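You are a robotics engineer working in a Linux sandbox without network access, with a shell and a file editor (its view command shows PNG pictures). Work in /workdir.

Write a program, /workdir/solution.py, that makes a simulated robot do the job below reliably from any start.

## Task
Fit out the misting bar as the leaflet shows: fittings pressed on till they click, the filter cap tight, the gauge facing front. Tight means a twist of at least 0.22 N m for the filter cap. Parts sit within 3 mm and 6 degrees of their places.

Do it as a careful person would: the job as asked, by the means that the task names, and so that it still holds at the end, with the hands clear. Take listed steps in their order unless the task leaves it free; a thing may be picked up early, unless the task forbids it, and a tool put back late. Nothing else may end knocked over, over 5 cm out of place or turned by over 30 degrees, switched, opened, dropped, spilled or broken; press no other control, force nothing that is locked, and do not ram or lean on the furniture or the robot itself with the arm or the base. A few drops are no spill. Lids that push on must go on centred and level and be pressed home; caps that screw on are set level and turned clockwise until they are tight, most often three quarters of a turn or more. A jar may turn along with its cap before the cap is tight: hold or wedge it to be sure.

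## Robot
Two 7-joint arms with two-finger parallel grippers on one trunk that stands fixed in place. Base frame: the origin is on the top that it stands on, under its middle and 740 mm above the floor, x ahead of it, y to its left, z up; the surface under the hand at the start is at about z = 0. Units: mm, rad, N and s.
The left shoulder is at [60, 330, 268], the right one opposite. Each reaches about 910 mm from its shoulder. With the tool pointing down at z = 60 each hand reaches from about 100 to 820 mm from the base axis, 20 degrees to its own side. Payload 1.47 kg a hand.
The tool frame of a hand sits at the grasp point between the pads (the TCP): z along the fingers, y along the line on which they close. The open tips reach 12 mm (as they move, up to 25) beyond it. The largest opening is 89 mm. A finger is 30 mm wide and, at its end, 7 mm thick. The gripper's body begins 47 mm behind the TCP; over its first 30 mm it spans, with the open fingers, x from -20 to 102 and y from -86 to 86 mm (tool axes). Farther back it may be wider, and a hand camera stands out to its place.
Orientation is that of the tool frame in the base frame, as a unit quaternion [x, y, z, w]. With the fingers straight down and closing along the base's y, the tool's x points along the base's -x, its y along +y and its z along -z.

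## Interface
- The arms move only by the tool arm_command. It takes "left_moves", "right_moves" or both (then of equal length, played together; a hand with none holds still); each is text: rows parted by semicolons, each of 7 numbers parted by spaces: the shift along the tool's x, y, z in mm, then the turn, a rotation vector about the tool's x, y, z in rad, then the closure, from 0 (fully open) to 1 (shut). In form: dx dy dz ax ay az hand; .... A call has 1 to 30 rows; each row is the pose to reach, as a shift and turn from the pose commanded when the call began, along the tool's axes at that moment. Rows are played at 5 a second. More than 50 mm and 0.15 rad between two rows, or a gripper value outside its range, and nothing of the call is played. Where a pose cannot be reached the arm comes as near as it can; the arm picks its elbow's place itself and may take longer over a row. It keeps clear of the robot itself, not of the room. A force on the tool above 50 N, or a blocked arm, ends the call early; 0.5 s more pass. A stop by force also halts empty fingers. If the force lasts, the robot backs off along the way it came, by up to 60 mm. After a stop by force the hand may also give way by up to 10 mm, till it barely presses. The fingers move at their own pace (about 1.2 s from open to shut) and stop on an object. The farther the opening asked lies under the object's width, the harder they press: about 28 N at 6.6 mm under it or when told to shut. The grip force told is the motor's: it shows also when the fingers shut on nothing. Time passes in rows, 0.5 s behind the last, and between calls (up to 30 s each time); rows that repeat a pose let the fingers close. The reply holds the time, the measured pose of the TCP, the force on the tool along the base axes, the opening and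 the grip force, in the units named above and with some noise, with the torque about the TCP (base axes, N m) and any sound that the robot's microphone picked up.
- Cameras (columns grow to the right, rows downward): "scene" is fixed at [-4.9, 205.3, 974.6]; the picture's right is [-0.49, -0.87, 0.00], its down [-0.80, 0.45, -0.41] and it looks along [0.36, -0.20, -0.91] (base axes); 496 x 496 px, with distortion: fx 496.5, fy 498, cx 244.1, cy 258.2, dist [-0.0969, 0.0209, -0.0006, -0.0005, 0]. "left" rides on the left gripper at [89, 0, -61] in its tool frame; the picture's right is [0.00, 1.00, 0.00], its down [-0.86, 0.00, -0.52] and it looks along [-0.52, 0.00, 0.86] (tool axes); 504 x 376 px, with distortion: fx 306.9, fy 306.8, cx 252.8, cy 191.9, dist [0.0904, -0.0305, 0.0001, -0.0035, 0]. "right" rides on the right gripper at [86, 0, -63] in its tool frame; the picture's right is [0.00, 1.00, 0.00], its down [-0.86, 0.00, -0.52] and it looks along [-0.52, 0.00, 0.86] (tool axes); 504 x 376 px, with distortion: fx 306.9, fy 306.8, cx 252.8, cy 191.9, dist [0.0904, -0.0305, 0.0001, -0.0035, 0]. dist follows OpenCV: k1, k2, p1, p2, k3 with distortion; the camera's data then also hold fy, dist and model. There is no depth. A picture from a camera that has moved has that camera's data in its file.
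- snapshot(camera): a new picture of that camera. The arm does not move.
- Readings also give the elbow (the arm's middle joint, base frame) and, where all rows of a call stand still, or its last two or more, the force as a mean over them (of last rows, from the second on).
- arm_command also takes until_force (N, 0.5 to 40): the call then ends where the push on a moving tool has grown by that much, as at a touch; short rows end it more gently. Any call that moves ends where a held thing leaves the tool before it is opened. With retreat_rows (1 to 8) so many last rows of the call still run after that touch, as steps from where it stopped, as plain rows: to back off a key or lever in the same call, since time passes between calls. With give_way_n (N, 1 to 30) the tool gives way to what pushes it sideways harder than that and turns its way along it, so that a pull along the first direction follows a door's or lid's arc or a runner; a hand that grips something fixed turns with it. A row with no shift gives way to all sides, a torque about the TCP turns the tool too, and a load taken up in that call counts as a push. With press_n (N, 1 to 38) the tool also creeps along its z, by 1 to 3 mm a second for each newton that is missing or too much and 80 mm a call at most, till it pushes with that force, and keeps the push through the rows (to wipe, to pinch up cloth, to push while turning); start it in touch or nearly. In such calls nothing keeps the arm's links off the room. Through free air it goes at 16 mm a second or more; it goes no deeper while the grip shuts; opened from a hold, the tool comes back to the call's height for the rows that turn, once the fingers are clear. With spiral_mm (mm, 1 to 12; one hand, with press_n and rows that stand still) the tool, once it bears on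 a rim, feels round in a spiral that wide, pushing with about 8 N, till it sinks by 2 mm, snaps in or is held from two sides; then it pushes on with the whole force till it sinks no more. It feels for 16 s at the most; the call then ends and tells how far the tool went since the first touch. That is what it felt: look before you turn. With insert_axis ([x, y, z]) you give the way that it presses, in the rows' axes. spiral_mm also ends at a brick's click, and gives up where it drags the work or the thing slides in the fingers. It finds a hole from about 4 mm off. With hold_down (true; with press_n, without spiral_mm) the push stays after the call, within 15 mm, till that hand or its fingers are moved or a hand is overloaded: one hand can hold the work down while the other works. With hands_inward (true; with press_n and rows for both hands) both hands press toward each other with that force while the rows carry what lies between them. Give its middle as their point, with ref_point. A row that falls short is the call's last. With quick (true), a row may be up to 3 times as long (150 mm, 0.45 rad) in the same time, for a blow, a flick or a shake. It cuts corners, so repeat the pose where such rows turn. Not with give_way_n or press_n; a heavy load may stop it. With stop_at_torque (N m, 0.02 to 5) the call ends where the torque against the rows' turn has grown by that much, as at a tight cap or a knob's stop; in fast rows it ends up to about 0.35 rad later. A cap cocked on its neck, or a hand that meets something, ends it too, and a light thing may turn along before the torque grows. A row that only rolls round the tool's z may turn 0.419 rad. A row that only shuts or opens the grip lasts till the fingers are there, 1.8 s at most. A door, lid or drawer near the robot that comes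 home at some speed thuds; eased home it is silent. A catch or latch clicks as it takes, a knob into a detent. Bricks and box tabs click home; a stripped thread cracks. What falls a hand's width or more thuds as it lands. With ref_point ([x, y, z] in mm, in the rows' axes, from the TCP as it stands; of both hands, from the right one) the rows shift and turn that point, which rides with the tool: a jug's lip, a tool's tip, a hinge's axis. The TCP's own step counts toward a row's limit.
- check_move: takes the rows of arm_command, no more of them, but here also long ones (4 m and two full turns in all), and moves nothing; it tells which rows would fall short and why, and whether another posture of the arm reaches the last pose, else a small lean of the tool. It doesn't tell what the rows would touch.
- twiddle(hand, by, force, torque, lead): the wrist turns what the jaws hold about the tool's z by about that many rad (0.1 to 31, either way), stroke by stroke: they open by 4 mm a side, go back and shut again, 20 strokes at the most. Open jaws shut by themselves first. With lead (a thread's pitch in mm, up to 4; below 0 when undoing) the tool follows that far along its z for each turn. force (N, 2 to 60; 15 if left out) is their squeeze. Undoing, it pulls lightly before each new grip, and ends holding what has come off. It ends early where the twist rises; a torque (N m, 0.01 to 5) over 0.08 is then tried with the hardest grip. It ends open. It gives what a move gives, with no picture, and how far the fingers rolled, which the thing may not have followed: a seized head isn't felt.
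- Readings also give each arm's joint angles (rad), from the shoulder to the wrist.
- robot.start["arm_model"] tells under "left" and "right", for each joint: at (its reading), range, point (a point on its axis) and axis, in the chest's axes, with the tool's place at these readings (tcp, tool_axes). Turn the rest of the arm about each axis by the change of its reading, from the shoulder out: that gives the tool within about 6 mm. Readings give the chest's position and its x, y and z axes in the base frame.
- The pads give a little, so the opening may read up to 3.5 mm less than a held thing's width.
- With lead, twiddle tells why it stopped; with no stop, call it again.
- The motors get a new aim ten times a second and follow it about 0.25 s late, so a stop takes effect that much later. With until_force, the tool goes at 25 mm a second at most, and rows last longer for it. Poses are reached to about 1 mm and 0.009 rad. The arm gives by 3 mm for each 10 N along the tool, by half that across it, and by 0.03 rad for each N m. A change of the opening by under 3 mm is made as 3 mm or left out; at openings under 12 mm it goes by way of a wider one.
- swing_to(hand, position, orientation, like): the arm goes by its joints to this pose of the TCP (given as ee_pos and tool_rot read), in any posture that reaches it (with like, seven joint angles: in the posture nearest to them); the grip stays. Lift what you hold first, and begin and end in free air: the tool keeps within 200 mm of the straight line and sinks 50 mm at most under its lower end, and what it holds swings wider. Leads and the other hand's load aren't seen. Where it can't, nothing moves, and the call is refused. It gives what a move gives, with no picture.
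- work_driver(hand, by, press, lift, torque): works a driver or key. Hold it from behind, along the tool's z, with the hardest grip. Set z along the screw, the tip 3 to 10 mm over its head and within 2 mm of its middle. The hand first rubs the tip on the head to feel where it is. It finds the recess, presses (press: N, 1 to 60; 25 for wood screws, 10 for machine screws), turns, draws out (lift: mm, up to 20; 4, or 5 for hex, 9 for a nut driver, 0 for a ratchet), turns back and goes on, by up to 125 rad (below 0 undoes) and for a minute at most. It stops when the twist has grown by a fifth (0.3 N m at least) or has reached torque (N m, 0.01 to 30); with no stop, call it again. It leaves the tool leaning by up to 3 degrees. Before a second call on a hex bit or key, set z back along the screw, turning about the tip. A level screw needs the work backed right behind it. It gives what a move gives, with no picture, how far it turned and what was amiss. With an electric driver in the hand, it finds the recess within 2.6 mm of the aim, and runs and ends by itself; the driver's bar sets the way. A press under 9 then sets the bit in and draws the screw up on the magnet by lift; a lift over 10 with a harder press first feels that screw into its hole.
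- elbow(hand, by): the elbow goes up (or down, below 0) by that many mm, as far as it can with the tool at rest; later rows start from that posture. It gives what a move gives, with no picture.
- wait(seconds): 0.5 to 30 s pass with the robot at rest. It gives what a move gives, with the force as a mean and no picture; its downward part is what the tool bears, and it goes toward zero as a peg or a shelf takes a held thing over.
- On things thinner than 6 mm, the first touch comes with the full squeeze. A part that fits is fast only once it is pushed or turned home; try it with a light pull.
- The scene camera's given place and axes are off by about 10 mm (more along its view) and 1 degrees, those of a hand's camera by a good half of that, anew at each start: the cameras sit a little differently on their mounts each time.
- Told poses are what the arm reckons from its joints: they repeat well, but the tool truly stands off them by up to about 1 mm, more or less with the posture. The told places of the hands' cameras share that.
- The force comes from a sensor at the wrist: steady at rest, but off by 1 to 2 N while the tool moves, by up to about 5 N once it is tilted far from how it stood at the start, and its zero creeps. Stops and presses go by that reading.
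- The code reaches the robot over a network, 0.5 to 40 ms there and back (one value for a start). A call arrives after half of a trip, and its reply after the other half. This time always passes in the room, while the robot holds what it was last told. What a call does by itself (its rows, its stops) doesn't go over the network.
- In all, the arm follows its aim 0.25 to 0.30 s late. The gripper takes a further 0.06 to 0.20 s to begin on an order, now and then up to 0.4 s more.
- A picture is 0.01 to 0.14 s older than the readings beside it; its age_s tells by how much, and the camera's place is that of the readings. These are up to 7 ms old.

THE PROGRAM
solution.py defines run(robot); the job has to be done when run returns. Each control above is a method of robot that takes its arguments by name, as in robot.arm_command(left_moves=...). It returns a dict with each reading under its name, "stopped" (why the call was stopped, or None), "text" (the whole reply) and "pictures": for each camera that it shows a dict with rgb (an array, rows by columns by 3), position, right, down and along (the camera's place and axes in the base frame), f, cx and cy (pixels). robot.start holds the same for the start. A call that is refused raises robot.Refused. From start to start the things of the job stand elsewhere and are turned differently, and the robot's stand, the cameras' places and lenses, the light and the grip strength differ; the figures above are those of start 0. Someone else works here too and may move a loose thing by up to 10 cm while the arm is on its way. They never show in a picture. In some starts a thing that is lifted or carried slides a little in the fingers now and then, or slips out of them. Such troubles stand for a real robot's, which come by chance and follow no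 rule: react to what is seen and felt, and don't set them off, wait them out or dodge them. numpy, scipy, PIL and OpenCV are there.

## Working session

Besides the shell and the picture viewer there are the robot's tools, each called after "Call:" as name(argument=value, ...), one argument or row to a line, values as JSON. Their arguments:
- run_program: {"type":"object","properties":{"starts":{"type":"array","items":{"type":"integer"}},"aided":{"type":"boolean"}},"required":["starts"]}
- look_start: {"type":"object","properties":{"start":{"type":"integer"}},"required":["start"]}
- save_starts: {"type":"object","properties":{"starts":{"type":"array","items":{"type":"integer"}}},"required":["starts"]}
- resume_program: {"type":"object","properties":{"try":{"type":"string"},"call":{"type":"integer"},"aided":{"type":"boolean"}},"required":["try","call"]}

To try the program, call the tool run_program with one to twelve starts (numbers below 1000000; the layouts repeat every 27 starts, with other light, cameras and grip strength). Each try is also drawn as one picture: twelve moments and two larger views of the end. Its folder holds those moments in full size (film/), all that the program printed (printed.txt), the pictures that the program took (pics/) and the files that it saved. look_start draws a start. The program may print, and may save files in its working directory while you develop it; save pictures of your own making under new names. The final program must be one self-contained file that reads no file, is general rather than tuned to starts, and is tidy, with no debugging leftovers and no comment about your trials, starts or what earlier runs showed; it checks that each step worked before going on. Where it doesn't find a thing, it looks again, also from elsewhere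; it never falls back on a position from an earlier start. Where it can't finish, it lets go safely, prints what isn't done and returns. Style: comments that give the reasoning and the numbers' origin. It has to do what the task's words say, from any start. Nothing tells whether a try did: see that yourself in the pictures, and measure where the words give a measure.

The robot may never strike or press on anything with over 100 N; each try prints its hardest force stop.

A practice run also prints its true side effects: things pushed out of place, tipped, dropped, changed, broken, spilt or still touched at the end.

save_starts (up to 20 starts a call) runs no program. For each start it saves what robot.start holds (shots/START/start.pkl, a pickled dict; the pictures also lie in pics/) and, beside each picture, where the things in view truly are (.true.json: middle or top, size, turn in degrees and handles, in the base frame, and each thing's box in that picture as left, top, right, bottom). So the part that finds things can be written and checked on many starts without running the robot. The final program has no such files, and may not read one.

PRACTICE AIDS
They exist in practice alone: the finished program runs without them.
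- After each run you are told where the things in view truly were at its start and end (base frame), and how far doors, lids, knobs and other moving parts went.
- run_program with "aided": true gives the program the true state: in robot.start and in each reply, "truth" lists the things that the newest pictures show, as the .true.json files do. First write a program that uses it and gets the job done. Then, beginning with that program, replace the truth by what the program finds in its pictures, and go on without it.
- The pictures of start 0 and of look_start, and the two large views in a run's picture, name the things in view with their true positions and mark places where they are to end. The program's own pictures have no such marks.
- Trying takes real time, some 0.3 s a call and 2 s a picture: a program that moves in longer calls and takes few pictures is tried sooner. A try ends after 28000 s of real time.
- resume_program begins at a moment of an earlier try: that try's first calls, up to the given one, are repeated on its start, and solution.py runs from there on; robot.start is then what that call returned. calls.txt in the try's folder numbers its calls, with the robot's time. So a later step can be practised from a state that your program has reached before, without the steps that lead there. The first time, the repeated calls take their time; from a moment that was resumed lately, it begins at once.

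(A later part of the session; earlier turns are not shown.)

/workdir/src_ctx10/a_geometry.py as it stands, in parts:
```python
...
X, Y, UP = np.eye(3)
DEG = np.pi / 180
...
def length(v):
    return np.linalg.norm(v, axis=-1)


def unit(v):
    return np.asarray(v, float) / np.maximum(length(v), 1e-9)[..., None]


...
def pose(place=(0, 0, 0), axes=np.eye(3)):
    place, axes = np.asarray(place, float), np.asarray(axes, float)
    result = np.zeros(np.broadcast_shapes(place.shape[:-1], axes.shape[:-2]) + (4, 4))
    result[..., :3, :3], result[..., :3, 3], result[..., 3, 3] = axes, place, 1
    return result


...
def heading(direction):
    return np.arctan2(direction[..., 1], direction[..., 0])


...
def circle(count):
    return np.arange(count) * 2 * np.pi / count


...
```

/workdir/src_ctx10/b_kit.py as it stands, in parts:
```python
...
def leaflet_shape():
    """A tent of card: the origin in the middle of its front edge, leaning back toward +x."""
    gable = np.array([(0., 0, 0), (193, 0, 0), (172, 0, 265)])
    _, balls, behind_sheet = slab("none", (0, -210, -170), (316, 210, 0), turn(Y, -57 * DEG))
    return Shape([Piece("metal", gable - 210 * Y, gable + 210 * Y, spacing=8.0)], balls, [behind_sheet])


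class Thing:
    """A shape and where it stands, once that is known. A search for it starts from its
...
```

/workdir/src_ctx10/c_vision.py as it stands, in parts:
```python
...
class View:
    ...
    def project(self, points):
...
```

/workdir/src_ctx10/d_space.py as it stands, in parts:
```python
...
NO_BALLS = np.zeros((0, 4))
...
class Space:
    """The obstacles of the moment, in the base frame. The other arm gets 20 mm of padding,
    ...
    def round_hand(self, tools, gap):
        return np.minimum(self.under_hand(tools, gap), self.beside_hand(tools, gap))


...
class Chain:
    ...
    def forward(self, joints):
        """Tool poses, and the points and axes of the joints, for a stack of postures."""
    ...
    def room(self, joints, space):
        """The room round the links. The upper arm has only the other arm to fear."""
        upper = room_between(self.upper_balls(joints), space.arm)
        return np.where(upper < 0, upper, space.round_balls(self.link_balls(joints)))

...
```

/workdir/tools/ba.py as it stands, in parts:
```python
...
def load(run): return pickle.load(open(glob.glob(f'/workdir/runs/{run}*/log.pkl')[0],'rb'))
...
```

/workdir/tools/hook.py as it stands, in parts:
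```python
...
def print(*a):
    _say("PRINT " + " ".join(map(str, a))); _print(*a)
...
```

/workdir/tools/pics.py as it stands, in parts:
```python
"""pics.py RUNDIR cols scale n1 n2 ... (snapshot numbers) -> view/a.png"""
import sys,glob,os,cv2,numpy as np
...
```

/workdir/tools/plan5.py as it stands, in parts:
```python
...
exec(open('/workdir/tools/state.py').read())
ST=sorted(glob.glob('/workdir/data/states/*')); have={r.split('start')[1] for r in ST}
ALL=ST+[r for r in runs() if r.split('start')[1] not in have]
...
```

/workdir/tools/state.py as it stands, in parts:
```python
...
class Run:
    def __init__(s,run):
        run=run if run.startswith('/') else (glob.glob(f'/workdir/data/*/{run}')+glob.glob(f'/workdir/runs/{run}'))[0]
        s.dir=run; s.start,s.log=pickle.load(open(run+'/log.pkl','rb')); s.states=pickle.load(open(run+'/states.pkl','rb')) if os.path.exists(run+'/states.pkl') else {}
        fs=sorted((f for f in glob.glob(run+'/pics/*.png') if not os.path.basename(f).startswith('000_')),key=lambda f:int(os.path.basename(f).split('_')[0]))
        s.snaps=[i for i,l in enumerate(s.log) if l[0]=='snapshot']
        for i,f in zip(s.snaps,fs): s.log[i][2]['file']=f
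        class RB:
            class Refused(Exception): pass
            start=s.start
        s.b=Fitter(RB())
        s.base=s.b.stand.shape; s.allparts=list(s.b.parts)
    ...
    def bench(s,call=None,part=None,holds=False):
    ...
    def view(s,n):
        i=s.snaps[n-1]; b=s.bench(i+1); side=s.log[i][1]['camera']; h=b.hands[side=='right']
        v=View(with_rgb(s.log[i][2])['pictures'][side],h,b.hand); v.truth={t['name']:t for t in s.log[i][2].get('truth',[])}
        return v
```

```bash
cd /workdir; grep -n "def find_clutter" -A48 src/c_vision.py; python3 - <<'E'
exec(open('/workdir/tools/state.py').read())
R=Run('033_start19')
last=None
for i,(n,k,r) in enumerate(R.log):
    if n=='snapshot':
        for t in r.get('truth',[]):
            if 'gift' in t['name']:
                c=np.array(t['centre'])
                if last is None or length(c-last)>1: print(i,t['name'],c,t.get('yaw'),t.get('size')); last=c
b=R.bench(part='green riser'); B=b.clutter[0].shape.balls
print(len(B)); s=B[B[:,1]<-450]; print(len(s),s.min(0),s.max(0))
E
```

```text
481:def find_clutter(views, known):
482-    """Whatever else is large and stands on the table, as balls: a block of 16 mm cells from
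483-    which every cell is carved away through which a picture shows the table."""
484-    cells = np.stack(np.meshgrid(np.arange(70, 660, 16), np.arange(-800, 800, 16), np.arange(8, 280, 16), indexing="ij"), -1)
485-    points = cells.reshape(-1, 3)
486-    seen, bare = np.zeros((2, len(points)))
487-    for view in views:
488-        member, shown = view.colour_at(COLOURS.index("table"), view.project(points))
489-        seen, bare = seen + shown, bare + member * shown
490-    solid = ((seen >= 2) & (bare < 0.8)).reshape(cells.shape[:3])
491-    feet = cells[:, :, 0].reshape(-1, 3)
492-    clear_of_known = Space(known, floor=-np.inf).round_points(feet) > 25
493-    # Loose parts are under 64 mm wide and so don't count.
494-    solid[..., 0] = ndimage.binary_opening(solid[..., 0] & clear_of_known.reshape(solid.shape[:2]), np.ones((4, 4)))
495-    solid = np.logical_and.accumulate(solid, axis=2)
496-    skin = solid & ~ndimage.binary_erosion(solid)
497-    clutter = Thing("clutter", Shape([drum("none", -2, -1, 1)], np.insert(cells[skin], 3, 13, axis=1)), [])
498-    clutter.pose = pose()
499-    return clutter
629
390 [  70 -768    8   13] [ 342 -528  104   13]
```

View /workdir/data/033/033_start19/film.png

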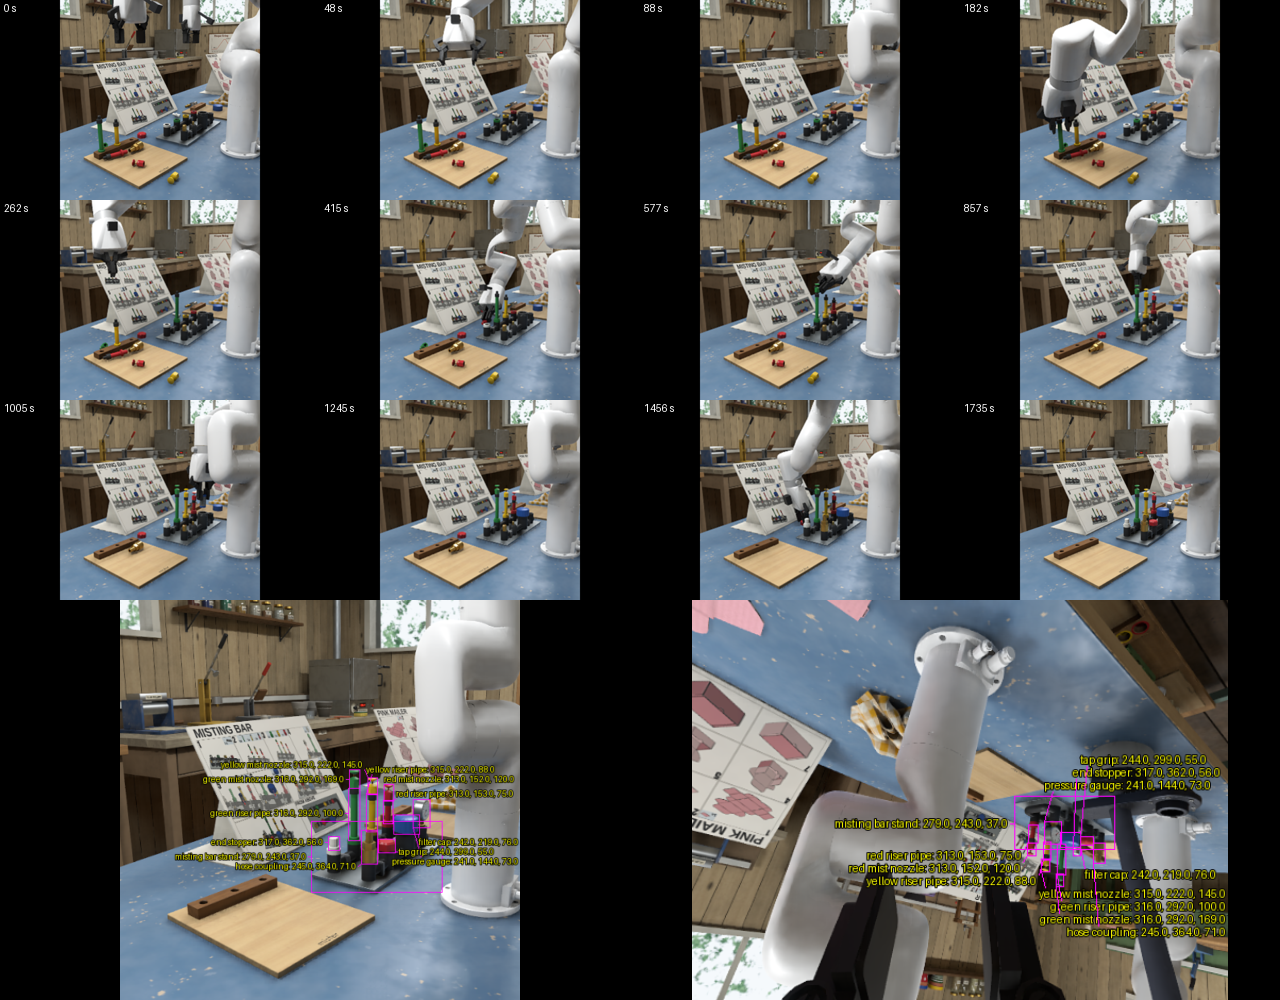

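```bash
cd /workdir; python3 - <<'E'
exec(open('/workdir/tools/state.py').read())
R=Run('033_start19')
b=R.bench(part='green riser'); B=b.clutter[0].shape.balls
ims=[]
for n in range(1,26):
    v=R.view(n)
    if v.hand.side!='right': continue
    im=np.array(Image.open(R.log[R.snaps[n-1]][2]['file']).convert('RGB')) if 'Image' in globals() else cv2.imread(R.log[R.snaps[n-1]][2]['file'])[...,::-1].copy()
    px=v.project(B[:,:3])
    for p in px:
        if np.isfinite(p).all() and abs(p).max()<2000: cv2.circle(im,(int(p[0]),int(p[1])),1,(255,0,255),-1)
    cv2.putText(im,str(n),(5,20),0,0.7,(255,255,0),2)
    ims.append(im)
ims=ims[:12]
while len(ims)%3: ims.append(0*ims[0])
o=np.vstack([np.hstack(ims[i:i+3]) for i in range(0,len(ims),3)])
cv2.imwrite('view/a.png',o[...,::-1])
print(b.stand.middle,[x.middle for x in b.boards])
for r in sorted(glob.glob('data/states/*')):
    st=pickle.load(open(r+'/states.pkl','rb')); c=next(iter(st.values()))['clutter']
    s=c[(c[:,2]>120)]
    print(r[-11:],len(c),len(s), (s.min(0)[:3],s.max(0)[:3]) if len(s) else '', next(iter(st.values()))['poses']['stand'][:2,3].round())
E
```

```text
[281.13 243.11  37.  ] [array([304.16, 561.6 ,  13.15]), array([309.57, -57.18,  13.15])]
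/031_start0 1564 144 (array([118, 608, 136]), array([470, 736, 200])) [278. -32.]
031_start12 1417 147 (array([150, 608, 136]), array([470, 736, 184])) [272. -19.]
031_start13 897 34 (array([150, 608, 136]), array([246, 688, 168])) [259. -73.]
/031_start3 905 42 (array([150, 608, 136]), array([262, 704, 168])) [272.  61.]
/032_start1 1285 4 (array([214, 608, 136]), array([262, 720, 136])) [267.   6.]
032_start16 2016 357 (array([102, 496, 136]), array([598, 720, 264])) [ 266. -122.]
/032_start2 1708 259 (array([118, 608, 136]), array([630, 736, 216])) [243. -24.]
032_start20 1493 192 (array([166, 608, 136]), array([534, 752, 232])) [271.  36.]
032_start24 1203 15 (array([246, 608, 136]), array([294, 720, 152])) [271. -10.]
/032_start4 1579 110 (array([ 342, -768,  136]), array([502, 736, 200])) [227. -35.]
/032_start5 1536 166 (array([150, 608, 136]), array([550, 768, 248])) [247. -14.]
/032_start6 1341 115 (array([ 310, -752,  136]), array([502, 736, 216])) [235. -12.]
/032_start7 1200 115 (array([102, 608, 136]), array([422, 704, 200])) [244. -14.]
033_start10 1501 181 (array([118, 608, 136]), array([358, 784, 184])) [254.  32.]
033_start11 795 47 (array([ 406, -800,  136]), array([ 438, -576,  200])) [220. 127.]
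033_start14 776 26 (array([214, 608, 136]), array([262, 720, 152])) [225.  26.]
033_start15 1667 285 (array([134, 608, 136]), array([566, 768, 232])) [250.  75.]
033_start17 905 35 (array([118, 608, 136]), array([230, 688, 168])) [260. -20.]
033_start18 1732 282 (array([134, 608, 136]), array([390, 784, 264])) [264.  -7.]
033_start19 629 0  [281. 243.]
033_start21 1771 150 (array([134, 512, 136]), array([502, 672, 200])) [ 253. -115.]
033_start22 603 23 (array([ 262, -528,  136]), array([ 406, -288,  184])) [274. 274.]
033_start26 1244 111 (array([230, 592, 136]), array([470, 720, 200])) [232. -19.]
/033_start8 1352 212 (array([182, 608, 136]), array([470, 768, 184])) [233.   6.]
/033_start9 1169 41 (array([198, 512, 136]), array([486, 592, 168])) [ 251. -143.]
```

View /workdir/view/a.png

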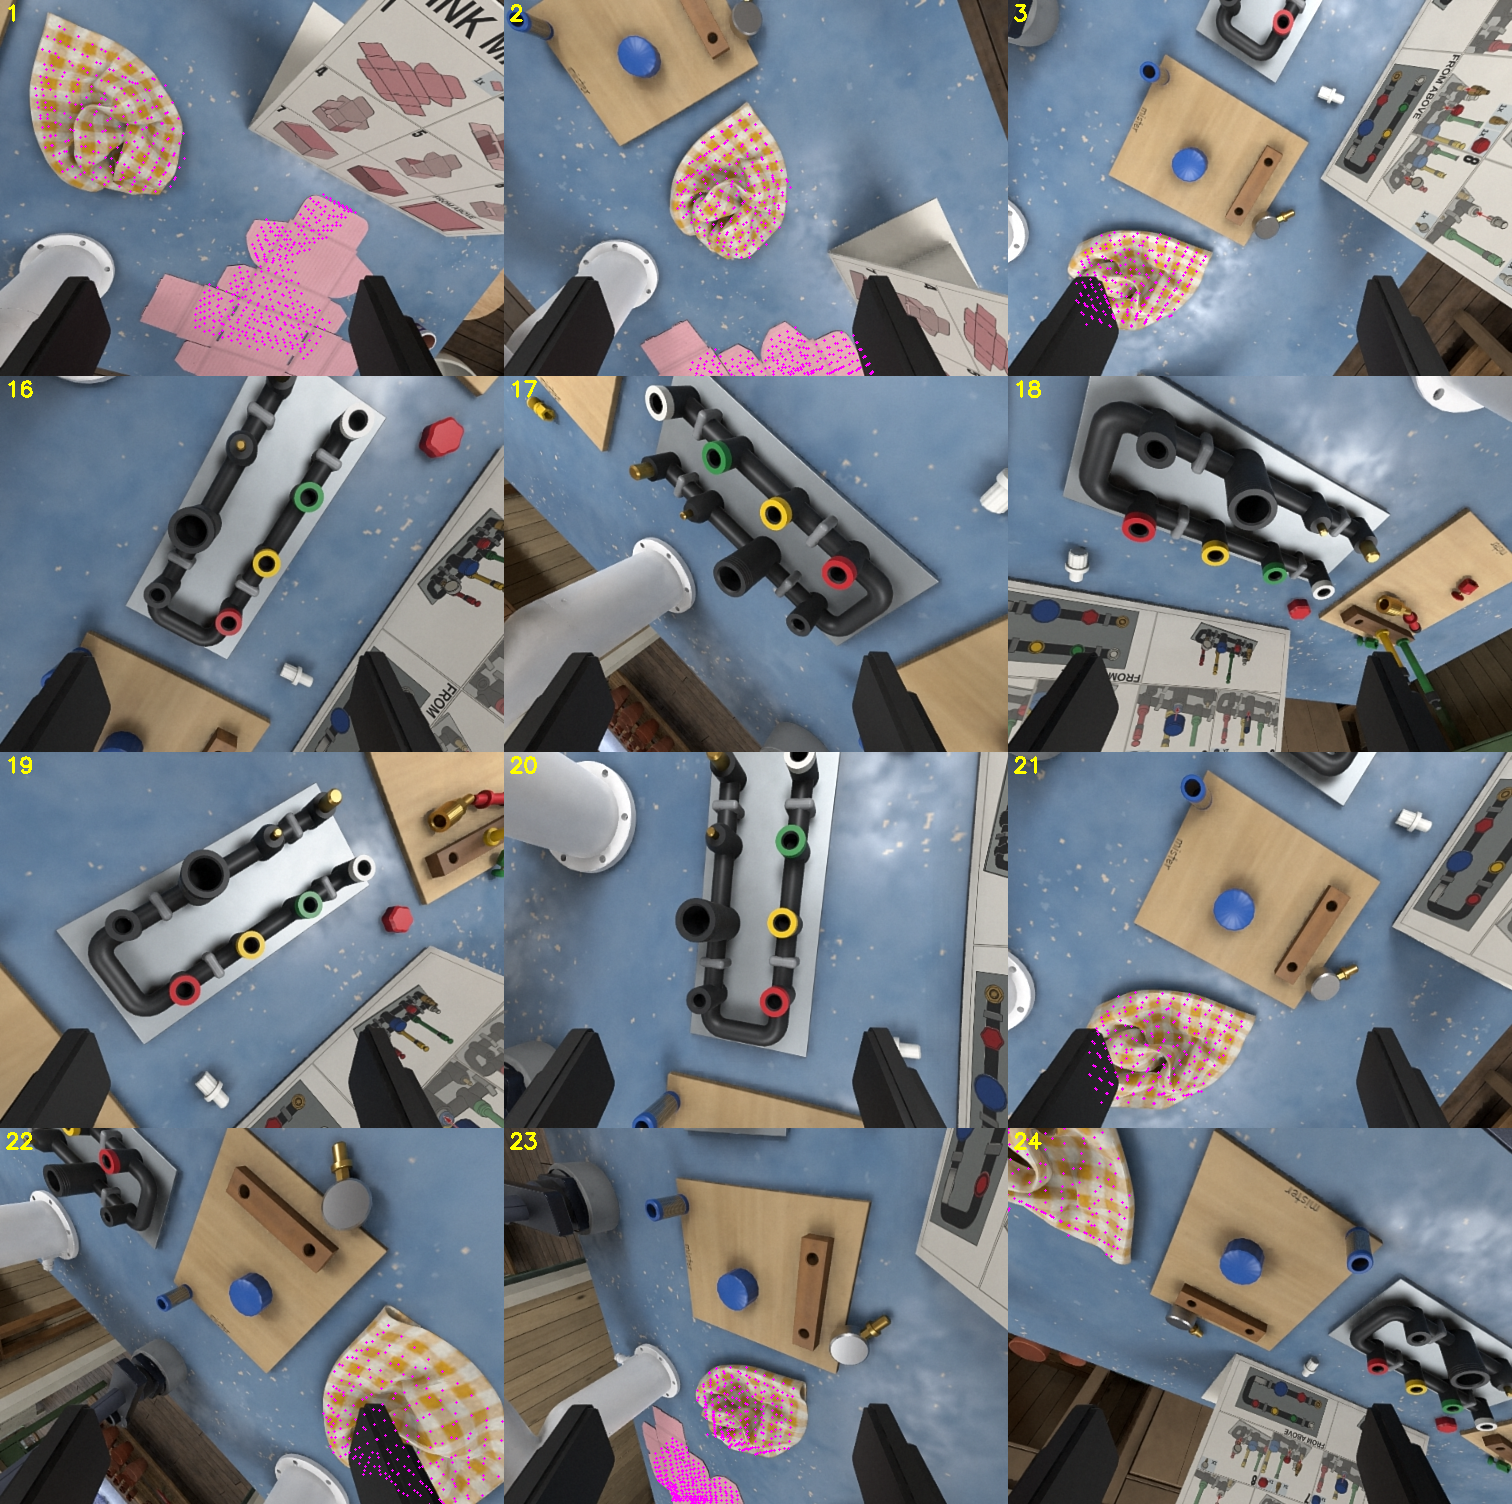

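```bash
cd /workdir; python3 - <<'E'
exec(open('/workdir/tools/state.py').read())
R=Run('033_start19')
v=R.view(1)
import inspect
def ground(v,px,z=0):
    # invert by search
    from scipy.optimize import least_squares
    f=lambda p: v.project(np.array([[p[0],p[1],z]]))[0]-px
    return least_squares(f,[400,-500]).x
a=ground(v,(250,128)); c=ground(v,(443,234)); d=ground(v,(315,3))
print(a,c,d)
b=R.bench(part='green riser')
L=Thing('l2',leaflet_shape(),[])
yax=unit(np.r_[a-c,0]); xax=np.cross(yax,UP)
L.pose=pose(np.r_[a,0]-210*yax,np.column_stack([xax,yax,UP])); print(L.pose[:3,3],heading(xax)/DEG)
sp=Space([L],NO_BALLS,-np.inf); h=b.hands[1]
prev=None; out=[]
for i,(n,k,r) in enumerate(R.log):
    if n in('snapshot','check_move') or isinstance(r,str): continue
    q=np.array(r['right_joint angles'])
    if prev is not None and np.abs(q-prev).max()>0.01:
        J=np.linspace(prev,q,15); T=h.chain.forward(J)[0]
        r1=sp.round_hand(T,r['right_finger_gap']); r2=h.chain.room(J,sp)
        if min(r1.min(),r2.min())<15: print(i,n,r1.min().round(),r2.min().round(),T[r1.argmin(),:3,3].round())
    prev=q
E
```

```text
[ 379.15 -466.49] [ 376.88 -873.  ] [ 568.45 -467.37]
[ 377.98 -676.49    0.  ] -0.32038600102767195
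38 swing_to -14.0 95.0 [ 520. -449.  263.]
116 swing_to -6.0 90.0 [ 577. -377.  287.]
219 swing_to -9.0 50.0 [ 481. -380.  239.]
396 swing_to 6.0 84.0 [ 488. -382.  274.]
630 swing_to 13.0 95.0 [ 506. -459.  262.]
680 swing_to 2.0 86.0 [ 536. -449.  267.]
808 swing_to -10.0 70.0 [ 484. -468.  265.]
816 swing_to 11.0 90.0 [ 431. -560.  282.]
```

```bash
cd /workdir; sed -n 1,480p src/c_vision.py
```

```text
# --------------------------------------------------------------------------------------
# Seeing. Pictures become maps of how well each pixel fits each colour of the kit; a thing
# is located by laying its outline on the edges of these maps in several pictures at once.
# --------------------------------------------------------------------------------------


def ramp(value, zero, one):
    return np.clip((value - zero) / (one - zero), 0, 1)


TABLE_TINT = np.array([-0.18, 0.16])  # the table's log ratios of red and blue to green, in white light


def colour_maps(rgb, casts):
    """Membership from 0 to 1 in each colour. Log ratios to green don't change with shade;
    the ramps lie in the gaps between the materials' measured ratios. `casts` gathers the
    camera's colour cast, picture by picture, as read from the table."""
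    level = np.log(cv2.GaussianBlur(rgb.astype(np.float32), (0, 0), 0.6) + 8)
    u, v = level[..., 0] - level[..., 1], level[..., 2] - level[..., 1]
    bluish = (v - u > 0.22) & (v - u < 0.55)
    if bluish.mean() > 0.15:
        casts.append([np.median(u[bluish]), np.median(v[bluish])] - TABLE_TINT)
    cast = np.float32(np.median(casts, 0) if casts else (0, 0))
    u, v, light = u - cast[0], v - cast[1], level.max(-1)
    light = light - np.median(light)
    gold, redness, blueness = -u - v, u + 0.5 * v, v + 0.4 * u
    grey = ramp(np.hypot(u - 0.035, v + 0.055), 0.19, 0.12)  # warmed by light from the boards
    warm = ramp(u, -0.15, 0) * ramp(redness, 0.35, 0.2)
    maps = {
        "red": ramp(redness, 0.22, 0.42),
        "yellow": warm * ramp(gold, 0.35, 0.7),
        "brass": warm * ramp(gold, 0.17, 0.29) * ramp(gold, 1.0, 0.7),
        "green": ramp(gold, 0.25, 0.55) * ramp(u, 0, -0.2),
        "blue": ramp(blueness, 0.15, 0.27) * ramp(u, 0.2, 0.05),
        "white": grey * ramp(light, -0.3, 0.1),
        "metal": grey,
        "steel": grey,
        "black": ramp(light, -0.45, -0.85) * ramp(np.hypot(u, v), 0.45, 0.25),
        "wood": warm * ramp(v, -0.1, -0.18) * ramp(gold, 0.35, 0.22) * ramp(u - 0.2 * light, 0.3, 0.2),
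        "rack": warm * ramp(u - 0.2 * light, 0.17, 0.27) * ramp(gold, 0.28, 0.18),
        "table": ramp(v - u, 0.08, 0.2) * ramp(blueness, 0.27, 0.15),
        "none": np.zeros_like(u),
    }
    return np.uint8(np.stack([maps[c] for c in COLOURS]) * 255)


def sample(image, pixels):
    """Bilinear look-up at pixels (rows, columns, 2); zero outside the picture."""
    return cv2.remap(image, pixels.astype(np.float32), None, cv2.INTER_LINEAR).astype(np.float32)


class View:
    """A picture of a hand's camera, taken while that hand or the other one is the `worker`.
    `open` marks the pixels that no hand or load hides, `past_fingers` those that may show the load."""

    def __init__(self, picture, hand, worker):
        self.hand, self.tool, self.told = hand, worker.pose, told_camera(picture)
        self.rgb = np.ascontiguousarray(picture["rgb"])
        self.maps = colour_maps(self.rgb, hand.casts)
        self.focal = np.array([picture["f"], picture.get("fy", picture["f"])])
        self.centre = np.array([picture["cx"], picture["cy"]])
        self.lens = np.asarray(picture.get("dist", np.zeros(5)), float)
        self.open = np.zeros(self.rgb.shape[:2], np.uint8)
        self.open[2:-2, 2:-2] = 255
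        # More is left out round the fingers while the camera's place on the hand is still uncertain.
        for corners in finger_corners(hand.gap)[[0, 1, 2, 4, 5, 6]]:
            self.cover(self.open, carry(hand.pose, swollen(corners, 0 if hand.calibrated else 9)))
        self.past_fingers = self.open.copy()
        near_side = np.sign(carry(inverse(self.tool), self.eye)[1])
        for corners in hand_corners(worker.gap) if worker is not hand else ():
            for image in [self.open] + [self.past_fingers] * int(near_side * corners[:, 1].mean() > -1):
                self.cover(image, carry(self.tool, swollen(corners, 1)))
        for piece in worker.part.shape.pieces if worker.part else ():
            self.cover(self.open, carry(self.tool @ worker.grasp, swollen(piece.corners, 2)))

    @property
    def camera(self):
        return self.told @ self.hand.correction

    @property
    def eye(self):
        return self.camera[:3, 3]

    def project(self, points):
        local = carry(inverse(self.camera), points)
        # Points far outside the field of view are held at its rim, where the lens model still holds.
        flat = np.clip(local[..., :2] / np.maximum(local[..., 2:], 1e-3), -1.3, 1.3)
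        x, y = flat[..., 0], flat[..., 1]
        k1, k2, p1, p2, k3 = self.lens
        square = x * x + y * y
        radial = 1 + square * (k1 + square * (k2 + square * k3))
        bent = np.stack([x * radial + 2 * p1 * x * y + p2 * (square + 2 * x * x),
                         y * radial + 2 * p2 * x * y + p1 * (square + 2 * y * y)], -1)
        return bent * self.focal + self.centre

    def cover(self, image, corners):
        """Blanks the outline of a convex solid."""
        if carry(inverse(self.camera), corners)[:, 2].min() > 5:
            cv2.fillConvexPoly(image, cv2.convexHull(np.int32(np.round(self.project(corners)))), 0)

    def without(self, others):
        """This view, less the pixels that other things account for, save those that a part may lie on."""
        view = copy.copy(self)
        view.open = self.open.copy()
        for other in others:
            for piece in (piece for piece in other.shape.pieces if not other.flat or piece.corners[:, 2].max() > RACK_TOP):
                self.cover(view.open, carry(other.pose, piece.corners))
        return view

    def of_load(self, part, stand, others):
        """This view in the worker's tool frame, for the part that it holds; None if the stand
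        doesn't show. The camera is put where the stand in this very picture says it is, which
        takes out the errors of both arms. Whatever else has the part's colour is left out."""
        seen = fit([self], stand.shape, stand.pose, SIGHTED, others)
        if agreement([self], stand.shape, seen, others)[0] < MATCHED:
            return None
        view, alike = copy.copy(self), set(part.shape.colours) - {"black", "none"}
        view.open, view.told = self.past_fingers.copy(), stand.pose @ inverse(seen) @ self.told
        for other in (stand, *others):
            for piece in (piece for piece in other.shape.pieces if piece.colour in alike):
                view.cover(view.open, carry(other.pose, swollen(piece.corners, 1.5)))
        view.told = inverse(self.tool) @ view.told
        return view

    def colour_at(self, colours, pixels):
        """Membership of each pixel (nearest look-up) in its colour, and whether it is in view."""
        rows, columns = self.open.shape
        u = np.clip(pixels[..., 0] + 0.5, 0, columns - 1).astype(int)
        v = np.clip(pixels[..., 1] + 0.5, 0, rows - 1).astype(int)
        return self.maps[colours, v, u] / 255, self.open[v, u] > 0


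def struck(shape, eye, points, reach, colours=None):
    """Whether the line from the eye through each point, `reach` times as long, meets a piece
    (of the point's colour, if colours are given). All in the shape's frame."""
    rays = (points - eye) * reach
    towards = shape.middles - eye
    along = np.clip(rays @ towards.T / dot(rays, rays)[:, None], 0, 1)
    near = dot(towards, towards) - 2 * along * (rays @ towards.T) + along ** 2 * dot(rays, rays)[:, None] < shape.radii ** 2
    ray, piece = np.nonzero(near if colours is None else near & (colours[:, None] == shape.colours))
    height = (shape.planes[..., :3] @ eye + shape.planes[..., 3])[piece]
    rate = (shape.planes[piece, :, :3] @ rays[ray, :, None])[..., 0]
    share = -height / np.where(np.abs(rate) < 1e-9, 1e-9, rate)
    enter = np.where(rate < -1e-9, share, 0).max(1, initial=0)
    leave = np.where(rate >= -1e-9, share, 1).min(1, initial=1)
    result = np.zeros(len(points), bool)
    result[ray[enter < leave]] = True
    return result


class Outline:
    """The points of a shape's outline that a view shows, with the way out of it at each."""

    def __init__(self, view, shape, frame, others=()):
        self.view = view
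        eye = carry(inverse(frame), view.eye)
        sight = shape.points - eye
        facing = dot(shape.normals, sight[:, None])
        colours = shape.colours[shape.owner]
        rim = np.flatnonzero((facing[:, 0] * facing[:, 1] < 0) & (colours != "none"))
        points, colours = shape.points[rim], colours[rim]
        out = unit(np.cross(shape.tangents[rim], sight[rim]))
        out *= np.sign(dot(out, shape.normals[rim].sum(1)))[:, None]
        # A point counts if nothing hides it, and if no piece of its own colour lies beside it.
        lifted = points + 0.1 * out - 0.4 * unit(sight[rim])
        beside = points + out * length(sight[rim])[:, None] * 1.5 / view.focal[0]
        shown = ~struck(shape, eye, lifted, 1) & ~struck(shape, eye, beside, 2, colours)
        self.whole = shown.sum()
        for other in others:
            into = inverse(other.pose)
            shown &= ~struck(other.shape, carry(into, view.eye), carry(into @ frame, lifted), 0.99)
        shown &= view.colour_at(0, view.project(carry(frame, points)))[1]
        self.points, self.out = points[shown], out[shown]
        self.colours = np.array([COLOURS.index(c) for c in colours[shown]], int)
        self.pieces = shape.owner[rim][shown]

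    def match(self, frame, reach):
        """Searches `reach` pixels in and out for the edge at which each point's colour ends.
        Returns the points, their pixels per mm of motion, the edges' offsets and their clarity."""
        view = self.view
        points, out = carry(frame, self.points), self.out @ frame[:3, :3].T
        pixels = view.project(points)
        way = view.project(points + 0.1 * out) - pixels
        offsets = np.arange(-reach - 2, reach + 2.1, 0.5)
        line = pixels[:, None] + unit(way)[:, None] * offsets[:, None]
        member = np.zeros(line.shape[:2], np.float32)
        for colour in np.unique(self.colours):
            member[self.colours == colour] = sample(view.maps[colour], line[self.colours == colour]) / 255
        rgb, in_view = sample(view.rgb, line), sample(view.open, line) > 250
        # The colour must end within 2 px of the edge; the picture's own slope then places it finely.
        ending = np.maximum(member[:, :-8] - member[:, 8:], 0) * (in_view[:, :-8] & in_view[:, 8:])
        slope = length(rgb[:, 6:-2] - rgb[:, 2:-6])
        offsets = offsets[4:-4]
        rating = ending * np.sqrt(slope) * np.exp(-0.5 * (offsets / reach) ** 2)
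        best, row = rating.argmax(1), np.arange(len(points))
        near = np.abs(offsets - offsets[best, None]) <= 1.5
        peak = np.maximum(slope - 0.7 * (slope * near).max(1, keepdims=True), 0) * near + 1e-6 * near
        clarity = ending[row, best] * ramp(slope[row, best], 4, 14)
        return points, out * 10 * length(way)[:, None], peak @ offsets / peak.sum(1), clarity


FREE = np.array([8, 8, 8, 0.4, 0.4, 0.4])  # how far a first guess may be off: mm and rad, along the base axes
RESTING = np.array([8, 8, 0.2, 1e-3, 1e-3, 0.4])  # the same for a part that rests on a level surface
FLAT = np.array([15, 15, 1e-3, 1e-6, 1e-6, 0.1])  # and for a large thing that stands flat on the table
SIGHTED = np.array([2, 2, 1, 0.003, 0.003, 0.006])  # how far a known thing may seem off through an arm's own errors
IN_HAND = np.array([3, 1.2, 3, 0.04, 0.1, 0.04])  # a part between the pads, along the tool's axes
MATCHED = 0.24  # the least agreement of a thing that is there; an empty place matches about 0.1 by chance


def outlines(views, shape, frame, others=()):
    found = [Outline(view, shape, frame, others) for view in views]
    return [o for o in found if len(o.points) >= 6]


def edge_equations(outline, frame, reach, pivot):
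    """The weighted rows that tie a small motion about the pivot to the edges found."""
    points, rate, offset, clarity = outline.match(frame, reach)
    weight = np.sqrt(clarity / (1 + (offset / (0.35 * reach)) ** 2))
    # The errors of one picture go together, so its points count as 30 at the most.
    weight *= np.sqrt(min(1, 30 / len(points))) / 0.4
    return np.hstack([rate, np.cross(points - pivot, rate)]) * weight[:, None], offset * weight


def fit(views, shape, frame, spread=FREE, others=(), reaches=(6, 4, 3, 2)):
    """Moves a shape till its outline lies on the edges (Gauss-Newton). `spread` tells how
    far it is likely to be from the pose given."""
    moved = np.zeros(6)
    for reach in reaches:
        seen = outlines(views, shape, frame, others)
        for _ in range(2 if seen else 0):
            pivot = carry(frame, shape.middle)
            rows, offsets = (np.concatenate(part) for part in zip(*(edge_equations(o, frame, reach, pivot) for o in seen)))
            rows = rows * spread
            step = np.linalg.solve(rows.T @ rows + np.eye(6), rows.T @ offsets - moved)
            moved += step
            frame = about(pivot, spread * step) @ frame
    return frame


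def agreement(views, shape, frame, others=()):
    """The share of a shape's visible outline that lies on an edge of the right colour, and
    how many whole outlines the pictures show between them."""
    shares, weights = [], []
    for outline in outlines(views, shape, frame, others):
        _, _, offset, clarity = outline.match(frame, 3)
        # Bare steel often mirrors what lies beside it, so a missing edge there says little.
        trust = np.where(outline.colours == COLOURS.index("steel"), 0.3, 1)
        shares.append(np.average(np.sqrt(clarity) * np.exp(-0.5 * (offset / 1.2) ** 2), weights=trust))
        weights.append(len(offset) / outline.whole)
    # A quarter of a picture of no agreement is counted in, so that a glimpse proves little.
    return np.dot(shares, weights) / (sum(weights) + 0.25), sum(weights)


TABLE = (80, -650), (640, 780)  # the corners of the area in which the job's things may be
MOUNT = np.array([8, 8, 8, 0.012, 0.012, 0.012])  # how far a camera may sit off its told place, by the task's figures


def reconcile(hand, sightings, thing):
    """A first guess at a camera's true place, from the poses that single pictures give a thing."""
    first = levelled(sightings[0][1])
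    pixels = np.array([view.project(carry(frame, thing.shape.middles)) for view, frame in sightings])

    def misfit(moved):
        hand.correction, thing.pose = twist(moved[:6] * MOUNT), first @ twist(moved[6:] * FLAT)
        seen = np.array([view.project(carry(thing.pose, thing.shape.middles)) for view, _ in sightings])
        return np.r_[(seen - pixels).ravel() / 5, moved]

    misfit(least_squares(misfit, np.zeros(12), loss="soft_l1").x)


def calibrate(hand, views, things, reaches=(8, 5, 3, 2, 2)):
    """Finds the camera's true place on its hand together with the poses of flat-standing
    things: only the right place makes pictures from different sides agree."""
    size = 6 * len(things)
    spread = np.r_[np.tile(FLAT, len(things)), MOUNT]
    moved = np.r_[np.zeros(size), step_of(hand.correction)] / spread
    for reach in reaches:
        seen = [(k, o) for k, t in enumerate(things) for o in outlines(views, t.shape, t.pose)]
        for _ in range(3):
            normal, right = np.eye(size + 6), -moved
            for k, outline in seen:
                thing, view = things[k], outline.view
                rows, offsets = edge_equations(outline, thing.pose, reach, thing.middle)
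                full = np.zeros((len(rows), size + 6))
                full[:, 6 * k:6 * k + 6] = rows
                if view.hand is hand:
                    about_eye = np.hstack([rows[:, :3], rows[:, 3:] + np.cross(thing.middle - view.eye, rows[:, :3])])
                    full[:, size:] = -about_eye @ np.kron(np.eye(2), view.camera[:3, :3])
                full *= spread
                normal, right = normal + full.T @ full, right + full.T @ offsets
            step = np.linalg.solve(normal, right)
            moved, step = moved + step, (step * spread).reshape(-1, 6)
            for thing, own in zip(things, step):
                thing.pose = about(thing.middle, own) @ thing.pose
            hand.correction = hand.correction @ twist(step[-1])


def patches(views, mark, low, high):
    """The places where the pictures agree on a patch of colour, the most telling first."""
    colour, width, height = mark
    xs, ys = (np.arange(low[k], high[k], width / 5) for k in (0, 1))
    points = np.stack(np.meshgrid(xs, ys, [height], indexing="ij"), -1)[:, :, 0]
    total, seen = 0, 0.5
    for view in views:
        member, shown = view.colour_at(COLOURS.index(colour), view.project(points))
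        total, seen = total + member * shown, seen + shown
    share = total / seen
    # A patch of the right width stands out from its surroundings; a wide area does not.
    rating = cv2.GaussianBlur(share, (0, 0), 1.5) - 0.8 * cv2.GaussianBlur(share, (0, 0), 6)
    peaks = (rating == cv2.dilate(rating, np.ones((9, 9)))) & (rating > 0.07) & (seen > 1)
    return points[peaks][np.argsort(-rating[peaks])]


def sight_stand(view, stand):
    """The stand's pose by one picture of a camera that is not yet calibrated, and its agreement.
    The three coloured rings stand evenly in a row; the fit may also move it up, down and askew."""
    found = [patches([view], (colour, 22, 50), *TABLE)[:8] for colour in RISERS]
    green, yellow, red = (places[k] for places, k in zip(found, grid(*[np.arange(len(places)) for places in found])))
    misfit = length(green + red - 2 * yellow) + 0.5 * np.abs(length(red - green) - RINGS["red"] + RINGS["green"])
    frames = [pose(yellow[k] * [1, 1, 0]) @ turn(UP, heading(red[k] - green[k])) @ pose((-RINGS["yellow"], -ROW, 0))
              for k in np.argsort(misfit)[:3] if misfit[k] < 25]
    frames = [fit([view], stand.shape, frame, FLAT + [0, 0, 10, 0.012, 0.012, 0], (), (12, 8, 5, 3, 2)) for frame in frames]
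    return max(((frame, agreement([view], stand.shape, frame)[0]) for frame in frames), key=lambda f: f[1], default=(None, 0))


def colour_score(views, thing, frames):
    """How well each pose puts the thing's inside on its colours and its shell off them."""
    means = []
    for spots in (thing.inside, thing.shell):
        points, total, seen = carry(frames, spots[:, :3]), 0, 0.3
        for view in views:
            member, shown = view.colour_at(spots[:, 3].astype(int), view.project(points))
            total, seen = total + member * shown, seen + shown
        counted = (frames[..., 2:3, 2] < 0.96) | (spots[:, 2] > thing.spigot - 1)  # an upright spigot is hidden
        means.append(dot(total / seen, counted) / counted.sum(-1))
    return means[0] - 0.5 * means[1]


def hovering(part, frames, space):
    """How far each pose floats over what lies under it. Upright on a rack, a spigot is in a hole."""
    points = carry(frames, part.shape.corners[::2])
    height = (points[..., 2] - space.ground(points)).min(-1)
    racked = (frames[..., 2, 2] > 0.96) & (space.ground(frames[..., :3, 3]) == RACK_TOP)
    return height + part.spigot * racked


def buried(thing, frame, others):
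    """Whether a thing in this pose would reach well into another, as the leaflet's drawings would."""
    points = carry(frame, thing.shape.corners[::3] * 0.8 + thing.shape.middle * 0.2)
    return any(np.mean(o.shape.depth(carry(inverse(o.pose), points)).max(1) > 0.5) > 0.15
               for o in others if thing.flat or o.name != "board")


def apart(thing, frame, other):
    """How far the ends of a thing's axis (of a flat thing: its corners) lie apart in two poses,
    or else the rim of a dial, which is the same after half a turn."""
    marks = thing.shape.corners if thing.flat else thing.shape.middle * [[0], [2]]
    rim = 21 * length(np.cross(frame[:3, 1], other[:3, 1])) * (thing.name == "gauge")
    return max(length(carry(frame, marks) - carry(other, marks)).max(), rim)


def rough_poses(views, thing, mark, place, space):
    """Climbs toward the best colour score from many orientations at a patch, each by 30
    random steps at a time. Returns every climber's score and pose."""
    frames = turn(UP, thing.yaws)
    if not thing.flat:
        frames = np.concatenate([frames @ turn(X, 90 * DEG), turn(UP, np.arange(7) * np.pi / 7), frames[:1] @ turn(Y, np.pi)])
    spots = thing.inside[thing.inside[:, 3] == COLOURS.index(mark[0]), :3]
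    frames = pose((place - carry(frames, RANDOM.choice(spots, 30))) * [1, 1, 0], frames[:, None, :3, :3])
    size = length(thing.shape.corners - thing.shape.middle).max()
    stir = max(mark[1], 18) * np.r_[0.15, 0.15, 0, np.array([not thing.flat, not thing.flat, 1]) * 0.15 / size]
    for scale in (1, 1, 0.7, 0.5, 0.3, 0):
        frames = frames.reshape(-1, 4, 4)
        if not thing.flat:
            frames = raised(frames, -hovering(thing, frames, space))
        scores = colour_score(views, thing, frames).reshape(-1, 30)
        best = frames[30 * np.arange(len(scores)) + scores.argmax(1)]
        steps = RANDOM.normal(size=(len(best), 30, 6)) * stir * scale * (np.arange(30) > 0)[:, None]
        frames = about(carry(best, thing.shape.middle)[:, None], steps) @ best[:, None]
    return list(zip(scores.max(1), best))


def facing_views(views, place, count):
    """The pictures that show a place largest."""
    showing = [v for v in views if v.colour_at(0, v.project(place[None]))[1][0]]
    return sorted(showing, key=lambda v: length(v.eye - place))[:count]


def merit(views, thing, frame, others):
    """How sure it is that a thing stands in a pose: by its edges, its colours and its footing."""
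    score = (agreement(views, thing.shape, frame, others)[0] + colour_score(views, thing, frame)) / 2
    if not thing.flat:
        space = Space(others)
        score -= 0.03 * max(abs(hovering(thing, frame, space)) - 3, 0) + space.covered(carry(frame, thing.shape.middle[None]))[0]
    # Seen from above, a part looks much the same on its head, but seldom stands so.
    return score - buried(thing, frame, others) - (frame[2, 2] < -0.5) * (0.3 if thing.squat else 0.06)


def laid_down(part, frame, space):
    """The nearest pose in which a part rests on what lies under it, which tells its tilt
    better than pictures from above do. None if there is none, as when an edge props it up."""
    downs = part.rests @ frame[:3, :3].T
    down, middle = downs[downs[:, 2].argmin()], carry(frame, part.shape.middle)
    frame = about(middle, np.r_[0, 0, 0, swivel(down, -UP)]) @ frame
    height = hovering(part, frame, space)
    level = space.ground(carry(frame, part.shape.corners)).max() == space.ground(middle)
    return raised(frame, -height) if level and abs(height) < 5 and angle(down, -UP) < 30 * DEG else None


def settle(views, thing, frame, others, stages=4):
    """Refines a rough pose; returns it with its merit."""
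    spread, reaches = (FLAT, (12, 8, 5, 3)) if thing.flat else (FREE, (6, 4, 3, 2))
    frame = fit(views, thing.shape, frame, spread, others, reaches[:stages])
    score = merit(views, thing, frame, others)
    resting = None if thing.flat else laid_down(thing, frame, Space(others))
    if resting is not None:
        resting = fit(views, thing.shape, resting, RESTING, others, reaches[stages - 2:stages])
        rested = merit(views, thing, resting, others)
        if rested > score - 0.08:  # a free fit always does a little better
            return resting, rested
    return frame, score


def search(views, thing, others, guess=None, low=TABLE[0], high=TABLE[1]):
    """The best pose for a thing, as guessed or else within an area, and its merit."""
    others = [t for t in others if t.pose is not None and t is not thing]
    views = [view.without(others) for view in views]
    space = Space(others)
    rough = []
    for mark in thing.marks:
        places = patches(views, mark, low, high)
        for place in places[(space.round_points(places) > 0) & ~space.covered(places)][:3]:
            near = views if thing.flat else facing_views(views, place, 6)
            rough += [(score, frame, near) for score, frame in rough_poses(near, thing, mark, place, space)
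                      if not buried(thing, frame, others)]
    # Colours tell the place well but the orientation poorly: the edges decide among the best.
    distinct = [] if guess is None else [(guess, views)]
    for score, frame, near in sorted(rough, key=lambda r: -r[0]):
        if len(distinct) < 12 and all(apart(thing, frame, other) > 8 for other, _ in distinct):
            distinct.append((frame, near))
    tried = sorted(((*settle(near, thing, frame, others, 2), near) for frame, near in distinct), key=lambda t: -t[1])
    return max((settle(near, thing, frame, others) for frame, _, near in tried[:3]), key=lambda f: f[1], default=(None, 0))


def locate_load(views, part, grasp):
    """Where a held part is in the tool's frame, and its agreement. Besides the grasp given,
    the best of many slides and swivels along the pads are tried."""
    x, z, tilt = grid(np.arange(-12, 13, 3), np.arange(-12, 13, 3), np.arange(-40, 41, 10) * DEG)
    starts = about((0, 0, 18), np.column_stack([x, 0 * x, z, 0 * x, tilt, 0 * x])) @ grasp
    frames = [fit(views, part.shape, start, IN_HAND) for start in (grasp, *starts[np.argsort(-colour_score(views, part, starts))[:4]])]
    scores = [agreement(views, part.shape, frame)[0] - 0.004 * apart(part, frame, grasp) for frame in frames]
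    return frames[np.argmax(scores)], max(scores)


def doubt(views, shape, frame):
    """How far across its axis a held part's foot may be off, by the edges found: one sigma, in mm."""
    rows = np.vstack([np.diag(1 / IN_HAND), *(edge_equations(o, frame, 2, frame[:3, 3])[0] for o in outlines(views, shape, frame))])
    across = frame[:3, :2]
    return np.sqrt(np.linalg.eigvalsh(across.T @ np.linalg.inv(rows.T @ rows)[:3, :3] @ across)[-1])


def choose_rack(views, board):
    """Gives a board the rack, long or short, that the pictures show on it."""
    shapes = [board_shape(rack_length) for rack_length in RACK_LENGTHS]
    fits = [(shape, fit(views, shape, board.pose @ turn(UP, half), FLAT, (), (8, 5, 3))) for shape in shapes for half in (0, np.pi)]
    board.shape, board.pose = max(fits, key=lambda found: agreement(views, *found)[0])


def needle_contrast(view, face):
    """How much darker than its flanks the line is on which a dial's needle rests: from the
    hub down to the left. `face` has its origin in the middle of that side of the gauge."""
    along, aside, right, up = np.meshgrid(np.arange(0, 13), [0, -5, 5], np.arange(-2, 2.1, 0.5), np.arange(-2, 2.1), indexing="ij")
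    points = np.stack([right + (aside - along) * 0.707, up - (aside + along) * 0.707, 0 * up], -1)
    pixels = view.project(carry(face, points.reshape(-1, 3))).reshape(13 * 3, -1, 2)
    level = np.log(sample(view.rgb, pixels)[..., 1] + 8).reshape(13, 3, -1)
    return np.max(np.median(level[:, 1:].min(1) - level[:, 0], 0))
```

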